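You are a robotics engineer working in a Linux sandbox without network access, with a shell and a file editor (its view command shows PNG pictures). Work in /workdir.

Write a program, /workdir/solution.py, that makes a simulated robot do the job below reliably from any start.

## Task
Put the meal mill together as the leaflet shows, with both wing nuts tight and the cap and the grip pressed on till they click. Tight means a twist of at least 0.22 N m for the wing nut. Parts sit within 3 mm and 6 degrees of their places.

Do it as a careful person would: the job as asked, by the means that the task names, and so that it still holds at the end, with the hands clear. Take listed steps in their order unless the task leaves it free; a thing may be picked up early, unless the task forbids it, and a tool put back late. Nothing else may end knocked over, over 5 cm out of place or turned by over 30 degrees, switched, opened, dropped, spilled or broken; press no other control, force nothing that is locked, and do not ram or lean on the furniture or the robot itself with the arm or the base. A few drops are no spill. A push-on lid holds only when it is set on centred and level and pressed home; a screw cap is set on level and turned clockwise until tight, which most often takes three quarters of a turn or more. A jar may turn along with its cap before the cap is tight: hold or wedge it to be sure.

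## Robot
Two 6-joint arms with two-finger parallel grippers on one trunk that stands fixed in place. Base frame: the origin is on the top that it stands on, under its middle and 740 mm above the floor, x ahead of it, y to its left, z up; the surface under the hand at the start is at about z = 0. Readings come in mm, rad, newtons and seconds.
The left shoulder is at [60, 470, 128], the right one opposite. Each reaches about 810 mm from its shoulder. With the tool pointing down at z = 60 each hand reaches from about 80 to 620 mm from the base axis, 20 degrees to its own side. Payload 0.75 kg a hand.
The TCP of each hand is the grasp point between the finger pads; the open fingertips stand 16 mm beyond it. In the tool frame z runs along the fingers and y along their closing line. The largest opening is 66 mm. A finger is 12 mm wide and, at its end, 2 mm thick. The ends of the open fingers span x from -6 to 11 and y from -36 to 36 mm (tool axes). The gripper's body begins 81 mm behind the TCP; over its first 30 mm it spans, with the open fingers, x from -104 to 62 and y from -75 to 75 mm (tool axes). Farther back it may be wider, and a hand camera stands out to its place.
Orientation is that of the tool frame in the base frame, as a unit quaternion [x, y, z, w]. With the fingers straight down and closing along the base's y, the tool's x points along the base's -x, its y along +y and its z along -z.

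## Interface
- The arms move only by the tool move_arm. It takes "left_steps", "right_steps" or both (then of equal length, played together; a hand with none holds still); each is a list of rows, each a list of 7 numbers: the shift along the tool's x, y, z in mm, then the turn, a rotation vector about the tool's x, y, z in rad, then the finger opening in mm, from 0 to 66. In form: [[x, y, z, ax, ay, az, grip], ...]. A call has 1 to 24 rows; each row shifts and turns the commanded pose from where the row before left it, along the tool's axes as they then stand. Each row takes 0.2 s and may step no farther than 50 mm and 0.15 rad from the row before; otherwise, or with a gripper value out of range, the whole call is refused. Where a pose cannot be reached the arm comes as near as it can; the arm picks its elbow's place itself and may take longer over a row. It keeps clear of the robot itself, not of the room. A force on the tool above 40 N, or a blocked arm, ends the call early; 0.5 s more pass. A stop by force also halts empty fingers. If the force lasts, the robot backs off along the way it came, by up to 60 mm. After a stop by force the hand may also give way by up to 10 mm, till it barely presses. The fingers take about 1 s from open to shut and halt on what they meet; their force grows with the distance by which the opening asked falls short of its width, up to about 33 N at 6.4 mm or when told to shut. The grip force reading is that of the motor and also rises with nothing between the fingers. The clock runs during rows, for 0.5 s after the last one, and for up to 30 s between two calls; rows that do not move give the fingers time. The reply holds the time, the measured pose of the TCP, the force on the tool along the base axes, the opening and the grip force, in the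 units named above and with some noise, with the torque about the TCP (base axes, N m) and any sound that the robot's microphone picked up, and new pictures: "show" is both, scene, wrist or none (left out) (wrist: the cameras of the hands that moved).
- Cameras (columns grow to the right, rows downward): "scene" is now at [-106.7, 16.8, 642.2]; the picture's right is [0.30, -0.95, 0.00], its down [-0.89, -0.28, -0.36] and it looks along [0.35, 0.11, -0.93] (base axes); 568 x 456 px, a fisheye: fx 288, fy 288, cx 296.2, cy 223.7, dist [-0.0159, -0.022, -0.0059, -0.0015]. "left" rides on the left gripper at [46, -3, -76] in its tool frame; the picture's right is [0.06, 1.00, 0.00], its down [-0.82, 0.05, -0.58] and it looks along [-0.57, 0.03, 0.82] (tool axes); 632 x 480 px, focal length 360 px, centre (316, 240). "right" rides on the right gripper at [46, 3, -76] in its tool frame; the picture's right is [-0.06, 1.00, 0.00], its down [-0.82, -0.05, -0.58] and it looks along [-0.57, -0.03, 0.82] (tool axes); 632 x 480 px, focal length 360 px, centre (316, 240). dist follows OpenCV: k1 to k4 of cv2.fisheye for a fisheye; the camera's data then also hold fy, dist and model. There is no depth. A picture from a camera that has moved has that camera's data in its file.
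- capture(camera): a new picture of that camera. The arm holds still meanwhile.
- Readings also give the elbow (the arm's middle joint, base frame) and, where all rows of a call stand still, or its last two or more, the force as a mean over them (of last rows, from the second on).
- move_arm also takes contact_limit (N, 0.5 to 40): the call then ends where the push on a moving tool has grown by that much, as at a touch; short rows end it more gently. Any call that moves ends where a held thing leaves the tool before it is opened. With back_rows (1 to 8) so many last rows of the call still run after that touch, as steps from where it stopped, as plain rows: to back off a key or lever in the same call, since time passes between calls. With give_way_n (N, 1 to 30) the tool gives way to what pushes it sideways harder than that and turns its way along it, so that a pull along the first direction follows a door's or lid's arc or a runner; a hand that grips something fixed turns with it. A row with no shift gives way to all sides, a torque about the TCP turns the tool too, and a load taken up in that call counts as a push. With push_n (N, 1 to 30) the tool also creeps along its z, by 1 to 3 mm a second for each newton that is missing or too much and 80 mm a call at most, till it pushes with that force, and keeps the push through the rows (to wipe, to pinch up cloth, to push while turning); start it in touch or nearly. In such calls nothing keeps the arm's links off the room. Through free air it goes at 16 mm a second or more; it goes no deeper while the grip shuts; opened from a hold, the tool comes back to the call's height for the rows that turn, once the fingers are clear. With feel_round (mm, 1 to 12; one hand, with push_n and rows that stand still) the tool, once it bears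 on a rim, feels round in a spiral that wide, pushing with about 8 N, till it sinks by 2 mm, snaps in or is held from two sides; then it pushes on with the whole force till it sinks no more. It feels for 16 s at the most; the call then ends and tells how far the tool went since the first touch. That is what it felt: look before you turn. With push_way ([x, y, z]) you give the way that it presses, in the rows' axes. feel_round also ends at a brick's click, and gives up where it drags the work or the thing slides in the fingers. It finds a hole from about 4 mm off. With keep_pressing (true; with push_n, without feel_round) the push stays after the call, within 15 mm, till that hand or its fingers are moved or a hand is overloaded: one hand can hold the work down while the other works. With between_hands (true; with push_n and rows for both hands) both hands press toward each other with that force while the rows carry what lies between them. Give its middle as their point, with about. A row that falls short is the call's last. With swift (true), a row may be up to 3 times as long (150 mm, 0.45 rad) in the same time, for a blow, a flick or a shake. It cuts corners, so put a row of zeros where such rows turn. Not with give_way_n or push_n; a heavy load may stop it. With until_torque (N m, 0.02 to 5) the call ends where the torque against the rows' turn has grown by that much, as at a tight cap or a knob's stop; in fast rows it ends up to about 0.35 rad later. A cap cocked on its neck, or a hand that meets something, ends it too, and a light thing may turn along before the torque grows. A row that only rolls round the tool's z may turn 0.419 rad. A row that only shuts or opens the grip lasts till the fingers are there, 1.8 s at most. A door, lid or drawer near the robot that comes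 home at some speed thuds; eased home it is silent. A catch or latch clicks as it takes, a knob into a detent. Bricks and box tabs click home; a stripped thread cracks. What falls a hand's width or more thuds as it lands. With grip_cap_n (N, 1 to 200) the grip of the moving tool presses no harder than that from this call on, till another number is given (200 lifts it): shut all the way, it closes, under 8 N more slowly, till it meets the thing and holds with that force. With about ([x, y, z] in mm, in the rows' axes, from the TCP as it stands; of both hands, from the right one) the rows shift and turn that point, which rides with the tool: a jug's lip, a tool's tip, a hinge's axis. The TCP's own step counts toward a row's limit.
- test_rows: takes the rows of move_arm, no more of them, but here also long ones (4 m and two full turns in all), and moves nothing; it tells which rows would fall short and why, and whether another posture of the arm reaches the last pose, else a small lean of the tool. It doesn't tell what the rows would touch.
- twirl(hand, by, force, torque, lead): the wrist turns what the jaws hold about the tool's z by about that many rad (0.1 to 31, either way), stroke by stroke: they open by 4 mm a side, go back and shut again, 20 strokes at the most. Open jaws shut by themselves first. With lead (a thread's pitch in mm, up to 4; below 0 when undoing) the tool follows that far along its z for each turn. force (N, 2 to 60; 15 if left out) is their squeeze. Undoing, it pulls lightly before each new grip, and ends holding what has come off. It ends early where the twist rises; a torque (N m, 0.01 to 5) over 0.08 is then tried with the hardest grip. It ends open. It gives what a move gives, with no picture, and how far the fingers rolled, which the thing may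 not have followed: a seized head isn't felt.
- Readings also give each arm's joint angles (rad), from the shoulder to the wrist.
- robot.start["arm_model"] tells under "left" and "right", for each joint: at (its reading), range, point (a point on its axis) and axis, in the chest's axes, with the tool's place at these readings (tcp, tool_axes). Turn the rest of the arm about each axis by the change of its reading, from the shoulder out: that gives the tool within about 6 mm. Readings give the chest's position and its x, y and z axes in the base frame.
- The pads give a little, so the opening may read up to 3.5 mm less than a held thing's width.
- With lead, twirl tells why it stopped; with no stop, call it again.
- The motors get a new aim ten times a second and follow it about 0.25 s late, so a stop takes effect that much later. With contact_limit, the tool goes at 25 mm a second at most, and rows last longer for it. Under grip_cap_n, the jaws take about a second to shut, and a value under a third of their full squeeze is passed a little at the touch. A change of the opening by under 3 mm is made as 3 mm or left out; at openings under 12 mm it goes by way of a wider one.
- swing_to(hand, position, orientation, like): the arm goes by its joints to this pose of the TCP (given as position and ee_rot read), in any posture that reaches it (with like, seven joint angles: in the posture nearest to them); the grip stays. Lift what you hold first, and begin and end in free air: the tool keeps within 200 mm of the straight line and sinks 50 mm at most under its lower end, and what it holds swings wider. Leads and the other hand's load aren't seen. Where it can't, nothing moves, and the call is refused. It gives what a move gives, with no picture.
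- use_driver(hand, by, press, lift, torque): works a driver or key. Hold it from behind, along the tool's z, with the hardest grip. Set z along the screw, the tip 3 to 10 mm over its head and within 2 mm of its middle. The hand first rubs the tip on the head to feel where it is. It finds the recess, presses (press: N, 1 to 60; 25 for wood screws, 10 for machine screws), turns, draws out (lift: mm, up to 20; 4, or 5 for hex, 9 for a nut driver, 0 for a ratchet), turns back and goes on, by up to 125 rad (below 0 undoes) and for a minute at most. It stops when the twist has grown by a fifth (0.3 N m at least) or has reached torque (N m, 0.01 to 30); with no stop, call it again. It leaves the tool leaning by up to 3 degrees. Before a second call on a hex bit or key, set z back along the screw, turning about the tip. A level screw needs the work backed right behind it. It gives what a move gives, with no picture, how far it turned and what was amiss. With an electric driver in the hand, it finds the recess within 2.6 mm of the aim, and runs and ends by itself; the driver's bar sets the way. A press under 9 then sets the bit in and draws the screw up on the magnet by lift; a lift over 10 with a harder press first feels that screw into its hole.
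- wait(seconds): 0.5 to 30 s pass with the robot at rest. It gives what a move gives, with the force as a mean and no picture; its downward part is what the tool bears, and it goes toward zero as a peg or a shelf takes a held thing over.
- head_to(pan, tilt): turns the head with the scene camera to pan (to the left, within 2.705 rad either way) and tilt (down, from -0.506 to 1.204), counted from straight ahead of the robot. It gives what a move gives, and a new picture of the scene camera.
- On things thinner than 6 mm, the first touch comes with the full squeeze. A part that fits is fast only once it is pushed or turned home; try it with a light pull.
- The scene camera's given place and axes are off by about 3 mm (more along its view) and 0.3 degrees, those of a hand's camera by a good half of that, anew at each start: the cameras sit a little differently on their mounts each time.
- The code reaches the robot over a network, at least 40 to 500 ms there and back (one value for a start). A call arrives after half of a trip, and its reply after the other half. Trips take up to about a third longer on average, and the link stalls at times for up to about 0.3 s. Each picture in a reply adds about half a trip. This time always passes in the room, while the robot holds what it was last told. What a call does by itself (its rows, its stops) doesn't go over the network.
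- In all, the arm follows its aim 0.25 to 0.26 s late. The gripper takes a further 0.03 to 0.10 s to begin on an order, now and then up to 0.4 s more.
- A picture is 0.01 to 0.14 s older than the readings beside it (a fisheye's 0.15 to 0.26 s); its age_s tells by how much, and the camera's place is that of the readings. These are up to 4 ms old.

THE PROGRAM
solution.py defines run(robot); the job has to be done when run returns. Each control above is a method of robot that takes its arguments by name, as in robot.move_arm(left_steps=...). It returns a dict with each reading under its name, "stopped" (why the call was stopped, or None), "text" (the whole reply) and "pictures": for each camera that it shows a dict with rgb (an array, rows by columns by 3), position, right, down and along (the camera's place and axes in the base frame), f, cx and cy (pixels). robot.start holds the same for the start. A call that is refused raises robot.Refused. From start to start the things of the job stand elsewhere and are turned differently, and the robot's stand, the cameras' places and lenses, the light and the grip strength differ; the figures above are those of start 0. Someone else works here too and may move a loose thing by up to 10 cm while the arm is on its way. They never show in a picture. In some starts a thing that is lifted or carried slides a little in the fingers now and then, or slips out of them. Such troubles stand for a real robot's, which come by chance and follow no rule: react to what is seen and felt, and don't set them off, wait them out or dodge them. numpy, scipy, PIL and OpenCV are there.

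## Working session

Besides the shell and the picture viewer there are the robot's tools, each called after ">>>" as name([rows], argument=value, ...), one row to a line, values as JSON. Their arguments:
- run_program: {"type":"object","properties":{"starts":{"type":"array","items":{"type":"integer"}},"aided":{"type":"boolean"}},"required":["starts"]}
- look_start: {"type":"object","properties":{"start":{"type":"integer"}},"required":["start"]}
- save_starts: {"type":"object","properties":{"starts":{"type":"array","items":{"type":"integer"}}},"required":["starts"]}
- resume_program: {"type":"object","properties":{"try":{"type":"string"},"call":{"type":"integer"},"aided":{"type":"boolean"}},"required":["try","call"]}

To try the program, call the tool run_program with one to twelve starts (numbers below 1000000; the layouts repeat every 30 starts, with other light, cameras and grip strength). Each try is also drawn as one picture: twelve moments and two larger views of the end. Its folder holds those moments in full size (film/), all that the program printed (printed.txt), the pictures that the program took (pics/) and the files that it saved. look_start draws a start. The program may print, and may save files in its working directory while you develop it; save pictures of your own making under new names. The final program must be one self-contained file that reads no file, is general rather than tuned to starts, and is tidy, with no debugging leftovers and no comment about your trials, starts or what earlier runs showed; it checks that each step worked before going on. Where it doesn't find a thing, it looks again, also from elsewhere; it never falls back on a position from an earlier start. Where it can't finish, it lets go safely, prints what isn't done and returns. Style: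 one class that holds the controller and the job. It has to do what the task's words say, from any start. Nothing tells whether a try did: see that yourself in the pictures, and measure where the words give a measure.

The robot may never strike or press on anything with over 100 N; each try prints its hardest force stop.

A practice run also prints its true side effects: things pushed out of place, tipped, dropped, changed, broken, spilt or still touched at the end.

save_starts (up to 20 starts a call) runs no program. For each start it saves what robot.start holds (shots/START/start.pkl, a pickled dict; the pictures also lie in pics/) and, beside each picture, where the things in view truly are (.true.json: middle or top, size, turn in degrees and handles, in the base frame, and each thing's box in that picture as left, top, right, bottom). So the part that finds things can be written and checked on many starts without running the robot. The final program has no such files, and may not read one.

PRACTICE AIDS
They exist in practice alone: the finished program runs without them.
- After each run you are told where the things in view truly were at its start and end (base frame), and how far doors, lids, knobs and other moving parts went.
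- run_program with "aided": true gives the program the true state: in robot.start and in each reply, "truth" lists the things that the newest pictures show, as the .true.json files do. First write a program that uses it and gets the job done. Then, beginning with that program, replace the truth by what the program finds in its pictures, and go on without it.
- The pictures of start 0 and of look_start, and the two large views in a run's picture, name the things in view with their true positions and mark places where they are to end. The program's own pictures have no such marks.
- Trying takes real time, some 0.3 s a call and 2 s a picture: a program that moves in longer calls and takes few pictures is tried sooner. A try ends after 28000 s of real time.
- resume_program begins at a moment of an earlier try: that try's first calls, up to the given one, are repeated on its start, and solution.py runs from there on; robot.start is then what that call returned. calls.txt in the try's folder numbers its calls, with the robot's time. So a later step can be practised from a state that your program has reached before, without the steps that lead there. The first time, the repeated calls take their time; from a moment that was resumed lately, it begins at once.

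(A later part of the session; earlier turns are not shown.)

```bash
cd /workdir; for f in dev.py parts0.py devjob.py parts1.py v1.py mont.py crop.py tab.py; do echo "### $f"; cat tools/$f; done; echo; cat solution.py
```

```text
### dev.py
"""dev helpers: load the pieces in src/ as one namespace, draw overlays, fit dimensions"""
import sys,glob,pickle,os,time,json
sys.path[:0]=['/workdir','/workdir/tools']
for _f in sorted(glob.glob('/workdir/src/[a-z]_*.py')):
    exec(compile(open(_f).read(),_f,'exec'))
from mont import mont
np.set_printoptions(precision=2,suppress=True,linewidth=200)
def cam_pose(p):
    T=shift(*p['position']);T[:3,:3]=Rotation.from_matrix(np.array([p['right'],p['down'],p['along']]).T).as_matrix();return T
def read_pose(r,h):
    T=shift(*r[h+'_position']);T[:3,:3]=Rotation.from_quat(r[h+'_ee_rot']).as_matrix();return T
def raw_view(p,pose=None,screens=()):
    image=cv2.GaussianBlur(p['rgb'].astype(np.float32),(0,0),0.7)
    return Record(image=image,rgb=p['rgb'],focal=p['f'],centre=np.array([p['cx'],p['cy']])-0.5,dist=p.get('dist'),pose=cam_pose(p) if pose is None else pose,screens=list(screens),edges=edge_map(image),clear=np.ones(image.shape[:2],np.float32))
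def draw(v,things,s=2,crop=None,gam=0.75,at=None,screens=(),dots=True):
    src=getattr(v,'rgb',None);src=v.image if src is None else src
    im=cv2.resize((255*(src[:,:,::-1]/255)**gam).astype(np.uint8),None,fx=s,fy=s,interpolation=cv2.INTER_CUBIC);allu=[]
    F=[(t,facing(t.mesh,inv(v.pose)@t.pose)) for t in (*things,*screens)]
    for k,t in enumerate(things):
        u=outline(v,t.mesh,t.pose,[*v.screens,*(f for a,f in F if a is not t)],spacing=7/s).pixels;allu.append(u)
        if dots:
            for x,y in (u+0.5)*s-0.5: cv2.circle(im,(int(x*16),int(y*16)),9,[(0,255,0),(255,0,255),(255,255,0)][k%3],-1,cv2.LINE_AA,4)
    if crop:
        cw,ch=(crop,crop) if np.isscalar(crop) else crop
        u=pixels_of(v,np.array([at])) if at is not None else allu[0] if allu and len(allu[0]) else np.array([[316,240]])
        c=((u.min(0)+u.max(0))/2*s).astype(int);x0=int(np.clip(c[0]-cw//2,0,max(0,im.shape[1]-cw)));y0=int(np.clip(c[1]-ch//2,0,max(0,im.shape[0]-ch)));im=im[y0:y0+ch,x0:x0+cw]
    return np.ascontiguousarray(im if v.dist is not None else im[::-1,::-1])
def dimfit(make,d,views,poses,fixed=(),reaches=(4,3,2,2,1.5),prior=2.0,sig=(3,3,3,.02,.02,.02),verbose=True,poses0=None):
    "each view has its own world pose of the thing, with a prior sig in the thing's axes"
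    d=dict(d);d0=dict(d);names=[k for k in d if k not in fixed];nd=len(names);P0=list(poses0 or poses);poses=list(poses);W=np.array(sig,float)**-2
    for reach in reaches:
        m=make(Record(**d));dV=[(make(Record(**{**d,k:d[k]+0.01})).corners-m.corners)/0.01 for k in names];obs=[]
        for v,T in zip(views,poses):
            o=outline(v,m,T,v.screens,2);obs.append((o,*find_edges(v,o,reach)) if len(o.points) else None)
        x=np.zeros(nd)
        for it in range(4):
            N=nd+6*len(views);H=np.zeros((N,N));g=np.zeros(N)
            H[:nd,:nd]+=np.eye(nd)/prior**2;g[:nd]+=(x+[d[k]-d0[k] for k in names])/prior**2;rs=[]
            for i,(v,ob) in enumerate(zip(views,obs)):
                T=poses[i];k=np.arange(nd+6*i,nd+6*i+6);H[k,k]+=W;g[k]+=W*step_of(inv(P0[i])@T)
                if ob is None: continue
                o,goal,w=ob;E=m.edges[o.edge];dp=[a[E[:,0]]*(1-o.share[:,None])+a[E[:,1]]*o.share[:,None] for a in dV]
                p=o.points+sum(a*b for a,b in zip(dp,x))
                f=lambda T,p:((pixels_of(v,placed(T,p))-goal)*o.normals).sum(1)
                r=f(T,p)
                J=np.stack([(f(T,p+0.01*a)-r)/0.01 for a in dp]+[(f(T@nudge(e),p)-r)/e.sum() for e in np.diag([.01]*3+[1e-4]*3)],1)
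                c=max(0.5,reach*0.25);ww=w/(1+(r/c)**2)**2/c**2/4
                ix=np.r_[:nd,k];H[np.ix_(ix,ix)]+=J.T@(J*ww[:,None]);g[ix]+=J.T@(ww*r);rs.append((w*(abs(r)<0.9)).mean())
            s=-np.linalg.solve(H,g);x+=s[:nd]
            poses=[T@nudge(s[nd+6*i:nd+6*i+6]) for i,T in enumerate(poses)]
        for k,a in zip(names,x): d[k]+=a
    sd=np.sqrt(np.diag(inv(H)))[:nd]
    if verbose: print(' '.join('%s=%.2f(%.2f)'%(k,d[k],s) for k,s in zip(names,sd)));print('fit',np.round(rs,2))
    return d,poses
### parts0.py
from dev import *
def arc(r0,r1,z0,z1,gap_):
    rings=[]
    for t in np.linspace(0,1,13):
        ring=[]
        for r,z in((r0,z0),(r0,z1),(r1,z1),(r1,z0)):
            g=np.arcsin(gap_/r);b=g+t*(np.pi-2*g);ring.append([r*np.cos(b),r*np.sin(b),z])
        rings.append(ring)
    return capped(*np.array(rings))
def mill(d):
    L=[box(d.xf,d.xb,-d.py,d.py,0,d.pz),box(-d.bx,d.bx,-d.by,d.by,d.oz,d.bz),*both_ways(box(-d.bx,d.bx,d.oy,d.by,d.pz,d.oz),box(-d.ax,d.ax,d.by,d.ay,d.az,d.bz),arc(d.ri,d.ro,d.nz,d.cz,d.gap),lathe((d.pr,d.bz),(d.pr,d.tz-d.tc),(d.tr,d.tz),(0,d.tz),count=16)+(0,d.post,0))]
    L.append(lathe((d.ro,d.bz),(d.ro,d.nz),(d.ri,d.nz),(d.ri,d.sz),(d.rs,d.sz),(d.rs,d.bz+0.1),(d.rh,d.bz+0.1),(d.rh,d.bz+0.05),count=32))
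    L+=[mouth(circle(d.sr,d.pz+d.sh,16),x,s*d.sy) for x in(d.sx,d.sxb) for s in(-1,1)]
    return solid(*L)
MILL=pickle.load(open('/workdir/mill_d.pkl','rb'));MILL.pop('bb')
def thing(kind,mesh,pose,spacing=4): return Record(kind=kind,mesh=mesh,pose=pose,cloud=cloud_of(mesh,spacing))
def find_mill(v,m):
    red=redness(v);P=ground(v,np.dstack(np.mgrid[:red.shape[0],:red.shape[1]][::-1]),40)
    k=red*(P[...,0]>100)*(P[...,0]<650)*(abs(P[...,1])<450)
    n,lab,st,cen=cv2.connectedComponentsWithStats(cv2.morphologyEx(k.astype(np.uint8),cv2.MORPH_OPEN,np.ones((5,5))))
    p=ground(v,cen[1+st[1:,4].argmax()],45);best=None
    for yaw in radians(np.arange(-30,31,10)):
        T=shift(p[0],p[1])@rz(yaw);u,s=best_shift(v,m,T,12,m,red)
        if best is None or s>best[0]: best=s,shift(*ground(v,pixels_of(v,T[:3,3])+u))@rz(yaw)
    t=thing('mill',m,best[1],5);refine([v],[t],[loose(t,(10,10,0,0,0,.2))],(4,3,2,1.5));return t
def truth_things(start):
    seen={}
    for c in ('scene','left','right'):
        for t in json.load(open(f'/workdir/shots/{start%30}/pics/000_{c}.true.json'))['things']: seen[(t['name'],tuple(t['centre']))]=t
    return list(seen.values())
if __name__=='__main__':
    m=mill(Record(**MILL));MM=pickle.load(open('mills.pkl','rb'))
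    for s in range(0,30,3):
        r=pickle.load(open(f'shots/{s}/start.pkl','rb'));v=raw_view(r['pictures']['scene']);t0=time.time();t=find_mill(v,m);print(s,step_of(t.pose),t.fit,MM[s][:2,3],time.time()-t0,len(t.cloud))
    print(truth_things(2)[:2])
### devjob.py
from parts0 import *
class Logged:
    "keeps every view, with the things as they were believed, for later study"
    tag=''
    def look(self,camera):
        cap=self.robot.capture;got={}
        real=self.robot
        class Spy:
            def capture(_,**k): got['r']=cap(**k);return got['r']
        self.robot=Spy()
        try: v=super().look(camera)
        finally: self.robot=real
        v.rgb=got['r']['pictures'][camera]['rgb'];v.tag=self.tag;v.truth=got['r'].get('truth')
        if camera in SIDE: v.opening=self.arms[camera].opening;v.lens=self.arms[camera].lens
        self.__dict__.setdefault('views',[]).append(v);v.n=len(self.views)-1
        return v
    def dump(self,name='views.pkl'):
        V=[{k:x for k,x in vars(v).items() if k not in('image','edges','clear','colours')} for v in self.views]
        pickle.dump(dict(views=V,arms={h:{k:x for k,x in vars(a).items() if k!='load'} for h,a in self.arms.items()},mill=self.mill.pose,sightings=self.sightings),open(name,'wb'))
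def load_views(run):
    D=pickle.load(open(f'/workdir/runs/{run}/views.pkl','rb'));out=[]
    for d in D['views']:
        v=Record(**d);v.image=cv2.GaussianBlur(v.rgb.astype(np.float32),(0,0),0.7);v.clear=np.ones(v.image.shape[:2],np.float32)
        if v.screens: v.clear-=silhouette(v,v.screens[0])
        v.edges=edge_map(v.image)*v.clear[...,None];out.append(v)
    D['views']=out;return D
def start_no(): return int(os.getcwd().split('start')[-1].split('_')[0])
### parts1.py
from devjob import *
def wing(d):
    poly=[(d.w0,d.z0),(d.w1,d.z1),(d.w2,d.z2),(19,d.z3),(d.w4,21),(d.w0,d.z5)]
    return placed(rx(pi/2),prism(np.array(poly,float),-d.t,d.t))
def sq(w,z,c,n=24):
    "square with corners cut by a circle of radius c"
    r=square(w,z,n);k=norm(r[:,:2],axis=1,keepdims=True);r[:,:2]*=np.minimum(1,c/k);return r
def rrect(x0,x1,y0,y1,z,c):
    return np.array([(x0+c,y0,z),(x1-c,y0,z),(x1,y0+c,z),(x1,y1-c,z),(x1-c,y1,z),(x0+c,y1,z),(x0,y1-c,z),(x0,y0+c,z)],float)
P={
'mill shaft':(dict(cr=8,cz=5,c0=20,s=10,sz=92,sz2=98,r=5,rz=165,q=7,qz=178,qz2=181,t=3,tz=193,tt=2),('c0',),
  lambda d:solid(lathe((0,d.c0),(d.cr,d.c0),(d.cr,d.c0+d.cz),square(d.s,d.c0+d.cz),square(d.s,d.sz),(d.r,d.sz2),(d.r,d.rz),square(d.q,d.rz),square(d.q,d.qz),(d.t,d.qz2),(d.t,d.tz),(d.tt,196),(0,196)))),
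'hopper':(dict(sr=32,sz=14,R=58,w=2,ir=30,iz=14,hr=23,ew=14,ez=61,et=66,eh=5.5,ex=88,top=66,e0=56),('ex',),
  lambda d:solid(lathe((d.hr,0),(d.sr,0),(d.sr,d.sz),(d.R,d.top),(d.R-d.w,d.top),(d.ir,d.iz),(d.hr,d.iz),(d.hr,0),count=32),*both_ways(box(d.e0,d.ex,-d.ew,d.ew,d.ez,d.et),mouth(circle(d.eh,d.et),75)))),
'meal pan':(dict(w=29,y1=60,y0=-32,h=34,t=1.5,hw=5,hz0=8,hz1=32,hy=-60,c=2,fl=2),('h','c'),
  lambda d:solid(capped(rrect(-d.w,d.w,d.y0,d.y1,0,d.c),rrect(-d.w,d.w,d.y0,d.y1,d.h,d.c),rrect(-d.w+d.t,d.w-d.t,d.y0+d.t,d.y1-d.t,d.h,d.c),rrect(-d.w+d.t,d.w-d.t,d.y0+d.t,d.y1-d.t,d.fl,d.c)),box(-d.hw,d.hw,d.hy,d.y0,d.hz0,d.hz1))),
'cone burr':(dict(r0=20,z0=2,r1=11.5,s=10.6),(),lambda d:solid(lathe((0,0),(d.r0,0),(d.r0,d.z0),(d.r1,34),square(d.s,34),square(d.s,0)))),
'ring burr':(dict(r=29,ri=24,lw=5,z0=8,z1=17),(),lambda d:solid(lathe((d.ri,0),(d.r,0),(d.r,28),(d.ri,28),(d.ri,0),count=32),*both_ways(box(-d.lw,d.lw,28.5,36,d.z0,d.z1)))),
'feed worm':(dict(r=11,s=10.6,rt=11),(),lambda d:solid(lathe((0,0),(d.r,0),(d.rt,32),square(d.s,32),square(d.s,0)))),
'spacer':(dict(r=9,ri=5,rc=5.8),(),lambda d:solid(lathe((d.ri,0),(d.r,0),(d.r,20),(d.rc,20),(d.ri,19),(d.ri,0)))),
'bridge':(dict(w=14,hr=5,cr=8.3,l=90,p=75,h=10),('h','p'),lambda d:solid(box(-d.l,d.l,-d.w,d.w,0,d.h),mouth(circle(d.cr,d.h)),*both_ways(mouth(circle(d.hr,d.h),d.p)))),
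'bush':(dict(r=12,r0=8,z=10,ri=5.2),(),lambda d:solid(lathe((d.ri,0),(d.r0,0),(d.r0,d.z),(d.r,d.z),(d.r,22),(d.ri,22),(d.ri,0)))),
'setting ring':(dict(r=16,ri=5.3,rc=6.1),(),lambda d:solid(lathe((d.ri,0),(d.r,0),(d.r,14),(d.rc,14),(d.ri,13),(d.ri,0)))),
'crank':(dict(L=110,hr=12,hz=12,pr=11,pz=12,w=8,z0=1,z1=11,s=7.6,pin=4,tip=2.5),(),lambda d:solid(lathe((0,0),(d.hr,0),(d.hr,d.hz),square(d.s,d.hz),square(d.s,0)),box(8,d.L-7,-d.w,d.w,d.z0,d.z1),lathe((0,0),(d.pr,0),(d.pr,d.pz),(d.pin,d.pz),(d.pin,42),(d.tip,45),(0,45))+(d.L,0,0))),
'wing nut':(dict(r=7.8,h=12,ri=4,w0=6.5,z0=1.5,w1=10,z1=2,w2=17.5,z2=11,z3=19,w4=12.5,z5=11,t=1.6),(),lambda d:solid(lathe((d.ri,0),(d.r,0),(d.r,d.h),(d.ri,d.h),(d.ri,0)),*both_ways(wing(d)))),
'crank grip':(dict(r0=12,r1=12,z1=8,r2=11.5,z2=33,r3=15.5,z3=47,r4=12.5,z4=57,r5=7,ri=4.3),(),lambda d:solid(lathe((0,1),(d.ri,1),(d.ri,0),(d.r0,0),(d.r1,d.z1),(d.r2,d.z2),(d.r3,d.z3),(d.r4,d.z4),(d.r5,60),(0,60)))),
'shaft cap':(dict(r=10,z=15,rt=6),(),lambda d:solid(lathe((0,0),(d.r,0),(d.r,d.z),(d.rt,20),(0,20)))),
}
MID={'mill shaft':(0,0,98),'hopper':(0,0,33),'meal pan':(0,0,17),'cone burr':(0,0,17),'ring burr':(0,0,14),'feed worm':(0,0,16),'spacer':(0,0,10),'bridge':(0,0,5),'bush':(0,0,11),'setting ring':(0,0,7),'crank':(54.5,0,22.5),'wing nut':(0,0,10.5),'crank grip':(0,0,30),'shaft cap':(0,0,10)}
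def initial(v,kind,m):
    "pose from the truth, by trying turns and lyings"
    c=v.centre_hint[:3,3];tr=[t for t in (v.truth or []) if t['name']==kind and norm(np.array(t['centre'])-c)<120]
    if tr: t=min(tr,key=lambda t:norm(np.array(t['centre'])-c));c=np.array(t['centre'])
    yaw=np.arctan2(v.centre_hint[1,0],v.centre_hint[0,0]);lying=kind in('wing nut','crank grip')
    C=[shift(*c)@rz(yaw+a)@(rx(pi/2-(0.05 if 'grip' in kind else 0)) if lying else np.eye(4))@shift(*-np.array(MID[kind])) for a in (np.arange(24)*pi/12 if lying else (0,pi) if kind in('meal pan','crank') else (0,))]
    R=[best_shift(v,m,T,10) for T in C];k=int(np.argmax([r[1] for r in R]));T=C[k]
    return shift(*(v.pose[:3,:2]@R[k][0]*norm(c-v.pose[:3,3])/v.focal))@T
if __name__=='__main__':
    V0=sum((load_views(r)['views'] for r in sys.argv[1].split(',')),[]);ims=[];lab=[]
    for kind in sys.argv[2:] or P:
        d,fixed,make=P[kind];m=make(Record(**d));V=[v for v in V0 if v.tag==kind];T=[initial(v,kind,m) for v in V]
        print(kind);d,T2=dimfit(make,d,V,T,fixed,reaches=(8,6,5,4,3,2,2,1.5),prior=3,sig=(1,1,1,.01,.01,.02) if kind!='wing nut' else (1,1,1,.1,.1,.1))
        m=make(Record(**d))
        for v,t in zip(V,T2):
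            s=2 if kind in('mill shaft','hopper','meal pan','bridge','crank') else 4 if kind not in('ring burr','crank grip') else 3
            ims.append(draw(v,[Record(mesh=m,pose=t)],s,(640,640) if s==2 else 480));lab.append(f'{v.n} {kind}')
    mont(ims,'view/a.png',3 if len(ims)<10 else 4,1,lab)
### v1.py
from devjob import *
D=load_views('012_start20');V=[v for v in D['views'] if v.tag in sys.argv[3:]]
s=float(sys.argv[1]);n=int(sys.argv[2])
mont([draw(v,[],s,(480,480) if s>1.5 else None) for v in V],'view/a.png',n,1,[f'{v.n} {v.tag}' for v in V])
### mont.py
import sys,cv2,numpy as np
def mont(files,out,cols=3,scale=1.0,labels=None):
    ims=[cv2.imread(f) if isinstance(f,str) else f for f in files]
    ims=[cv2.resize(i,None,fx=scale,fy=scale,interpolation=cv2.INTER_CUBIC if scale>1 else cv2.INTER_AREA) for i in ims]
    h=max(i.shape[0] for i in ims);w=max(i.shape[1] for i in ims)
    rows=(len(ims)+cols-1)//cols
    M=np.zeros((rows*h,cols*w,3),np.uint8)
    for k,i in enumerate(ims):
        if i.ndim==2: i=cv2.cvtColor(i,cv2.COLOR_GRAY2BGR)
        i=i.copy()
        lab=labels[k] if labels else (files[k][-28:] if isinstance(files[k],str) else str(k))
        cv2.putText(i,lab,(3,12),cv2.FONT_HERSHEY_SIMPLEX,0.45,(0,255,255),1)
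        M[k//cols*h:k//cols*h+i.shape[0],k%cols*w:k%cols*w+i.shape[1]]=i
    cv2.imwrite(out,M)
if __name__=='__main__':
    mont(sys.argv[4:],sys.argv[1],int(sys.argv[2]),float(sys.argv[3]))
### crop.py
import sys,cv2,numpy as np
sys.path.insert(0,'/workdir/tools')
from mont import mont
def crop(f,x,y,w,h,s=4,flip=True,gain=1.0):
    im=cv2.imread(f) if isinstance(f,str) else f
    if flip: im=im[::-1,::-1]
    c=im[max(y,0):y+h,max(x,0):x+w].astype(np.float32)
    c=255*(c/255)**(1/gain)
    return cv2.resize(c,None,fx=s,fy=s,interpolation=cv2.INTER_LANCZOS4).clip(0,255).astype(np.uint8)
### tab.py
import json,collections,pickle
D=collections.defaultdict(list)
for s in range(30):
    seen={}
    for c in ('scene','left','right'):
        for t in json.load(open(f'shots/{s}/pics/000_{c}.true.json'))['things']:
            seen[(t['name'],tuple(t.get('centre',t.get('top',[]))))]=t
    for (n,c),t in seen.items(): D[n].append((s,t))
for n,l in D.items():
    print(n,len(l),set(tuple(t['size']) for s,t in l), set(k for s,t in l for k in t))
    print('  '+'; '.join('%d:%d,%d,%d y%d t%d'%(s,*t['centre'],t['yaw'],t['tilt']) for s,t in l))

import sys
sys.path[:0]=['/workdir','/workdir/tools']
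from devjob import *
class Dev(Logged,Assembler): pass
def run(robot):
    a=Dev(robot);t0=time.time()
    a.mill=find_mill(raw_view(robot.start['pictures']['scene']),mill(Record(**MILL)));M=a.mill.pose
    a.things=[a.mill,thing('leaflet',solid(box(150,330,130,600,0,250)),M,12),thing('tin',solid(lathe((80,0),(80,260),(0,260))),M@shift(268,-490),12)]
    parts=[]
    for t in truth_things(start_no()):
        x,y,z=t['size']
        if 20<t['tilt']<160: x,y,z=max(x,z),max(x,z),y
        p=thing(t['name'],solid(box(-x/2,x/2,-y/2,y/2,-z/2,z/2)),shift(*t['centre'])@rz(radians(t['yaw'])),5);parts.append(p)
        if 'shaft' in t['name'] and z>100: a.things.append(thing('block',solid(lathe((80,0),(80,26),(0,26))),shift(*t['centre'][:2]),8))
    a.things+=parts
    for h in SIDE: a.park(h)
    a.tag='scene';robot.head_to(pan=0.0,tilt=1.1);a.look('scene')
    a.tag='cal';r=a.calibrate();print(len(r),np.sqrt((r**2).mean(0)),time.time()-t0)
    for h,arm in a.arms.items(): print(h,arm.offsets*1e3,step_of(arm.mount)*[1,1,1,1e3,1e3,1e3],step_of(arm.lens))
    a.dump()
    want={'mill shaft':[(190,125,10),(170,125,25),(100,130,5),(40,130,30),(110,260,20),(195,120,50)],'hopper':[(50,200,75),(50,200,45),(40,190,20),(40,230,35)],'meal pan':[(17,170,70),(17,160,40),(17,170,25)],'bridge':[(17,200,80),(17,200,45),(17,200,25)],'crank':[(15,170,80),(15,170,45),(15,170,25)]}
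    for h in SIDE:
        for p in parts:
            c=p.pose[:3,3]
            if (c[1]>0)!=(h=='left') or p.kind in('peg board','shaft block','bridge rest'): continue
            used=[]
            for z,d,e in want.get(p.kind,[(c[2],135,80),(c[2],135,45),(c[2],145,22)]):
                tgt=np.array([c[0],c[1],z]);Q=a.viewpoints(h,tgt,(d,d+25),(e-5,e,e+7));pts=a.obstacles(h)
                if not len(Q): continue
                head=np.array([np.arctan2(*(tgt-(a.pose_at(h,q)@a.arms[h].lens)[:3,3])[1::-1]) for q in Q])
                sc=np.array([min([abs(np.angle(np.exp(1j*(x-u)))) for u in used]+[1.2]) for x in head])-0.1*norm(Q-a.arms[h].joints,axis=1)
                for i in np.argsort(-sc):
                    if a.clearance(h,Q[i],pts,floor=12)>=16 and a.travel(h,Q[i]):
                        a.tag=p.kind;v=a.look(h);v.centre_hint=p.pose;used.append(head[i])
                        print(p.kind,h,'err',(a.pose_at(h)-a.pose_at(h,Q[i]))[:3,3],'lag',a.arms[h].lag*1e3,a.reply['stopped']);break
        a.park(h);a.dump()
    print(time.time()-t0)
```

View /workdir/start0/pics/000_scene.png

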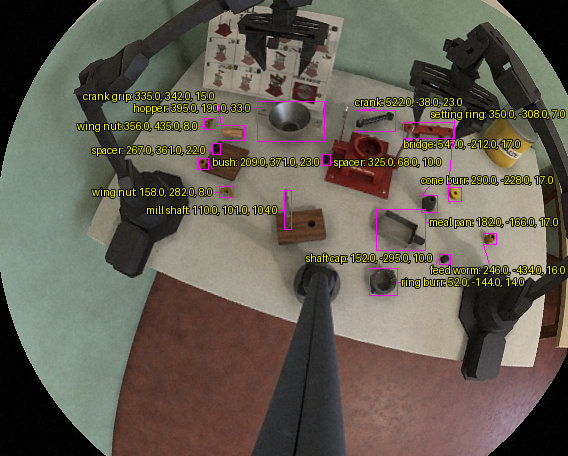

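```bash
cd /workdir; python tools/parts1.py 012_start20 'cone burr' 'ring burr' 'feed worm'
```

```text
cone burr
r0=20.72(0.10) z0=-0.27(0.24) r1=12.69(0.07) s=10.59(0.10)
fit [0.62 0.67 0.6 ]
ring burr
r=29.32(0.08) ri=23.81(0.07) lw=4.79(0.07) z0=8.37(0.20) z1=17.73(0.17)
fit [0.84 0.73 0.77]
feed worm
r=11.56(0.13) s=10.39(0.13) rt=11.70(0.07)
fit [0.64 0.82 0.73]
```

View /workdir/view/a.png

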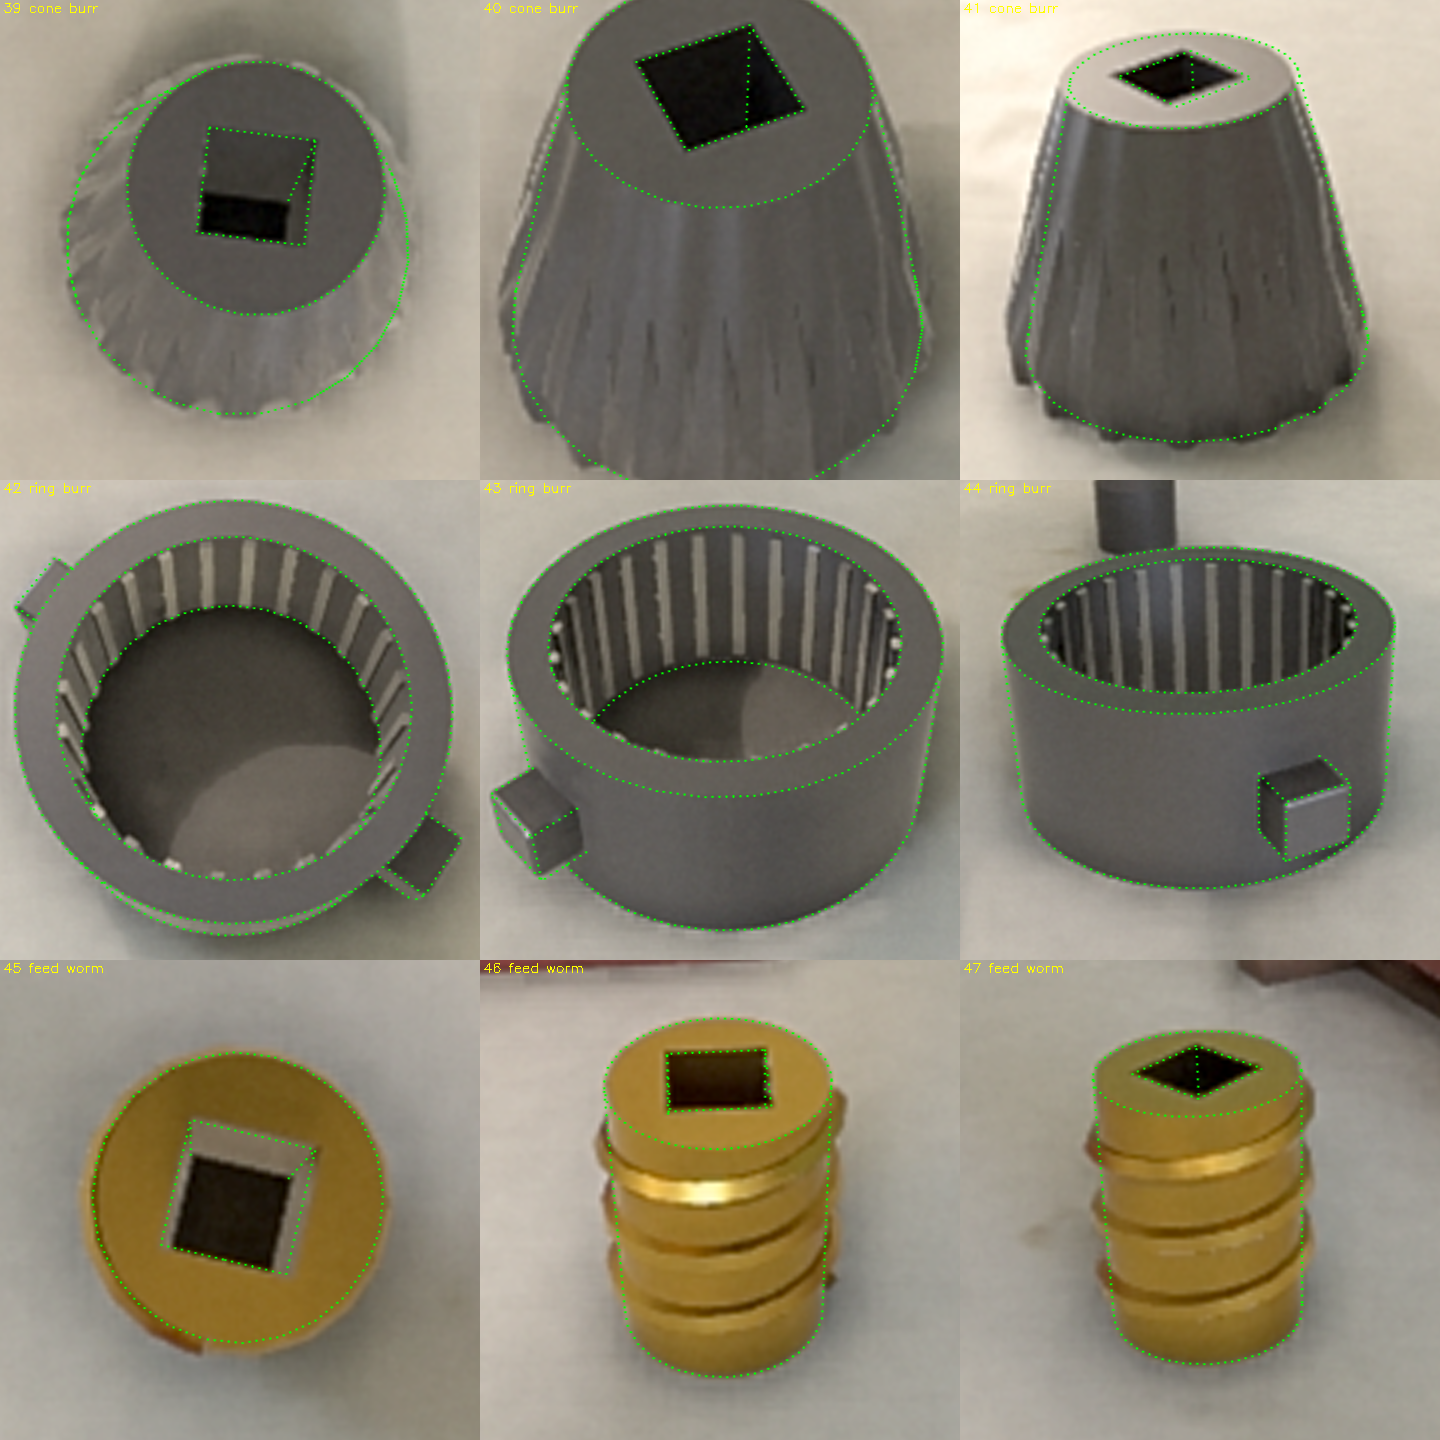

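```bash
cd /workdir; python tools/parts1.py 012_start20 'spacer' 'bush' 'setting ring'; cp view/a.png view/b.png;  python tools/parts1.py 012_start20 'bridge' 'crank'; cp view/a.png view/c.png; python tools/parts1.py 012_start20 'wing nut' 'crank grip' 'shaft cap'
```

```text
spacer
r=9.00(0.05) ri=4.13(0.11) rc=4.73(0.09)
fit [0.7  0.82 0.7 ]
bush
r=12.19(0.06) r0=8.42(0.13) z=9.66(0.14) ri=5.05(0.06)
fit [0.84 0.98 0.88]
setting ring
r=16.56(0.08) ri=5.39(0.16) rc=5.13(0.08)
fit [0.93 0.9 ]
bridge
w=13.99(0.03) hr=4.82(0.07) cr=8.07(0.09) l=90.46(0.13)
fit [0.91 0.95 0.92]
crank
L=110.44(0.41) hr=11.83(0.11) hz=14.19(0.29) pr=11.04(0.08) pz=14.20(0.13) w=6.86(0.05) z0=0.67(0.26) z1=12.80(0.18) s=7.14(0.20) pin=4.08(0.07) tip=0.16(0.30)
fit [0.52 0.49 0.72]
wing nut
r=8.03(0.09) h=11.13(0.09) ri=4.36(0.14) w0=7.68(0.11) z0=2.12(0.20) w1=11.99(0.23) z1=2.89(0.22) w2=19.28(0.13) z2=11.94(0.22) z3=20.07(0.17) w4=12.33(0.13) z5=13.13(0.31) t=2.08(0.11)
fit [0.44 0.45 0.73 0.76]
crank grip
r0=13.19(0.09) r1=13.15(0.09) z1=8.03(2.92) r2=13.29(0.09) z2=34.55(0.83) r3=15.78(0.12) z3=47.37(0.55) r4=13.36(0.17) z4=57.56(0.23) r5=6.39(0.89) ri=3.81(0.21)
fit [0.78 0.82 0.8 ]
shaft cap
r=9.99(0.06) z=15.87(0.13) rt=6.06(0.07)
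fit [0.85 0.85 0.83]
```

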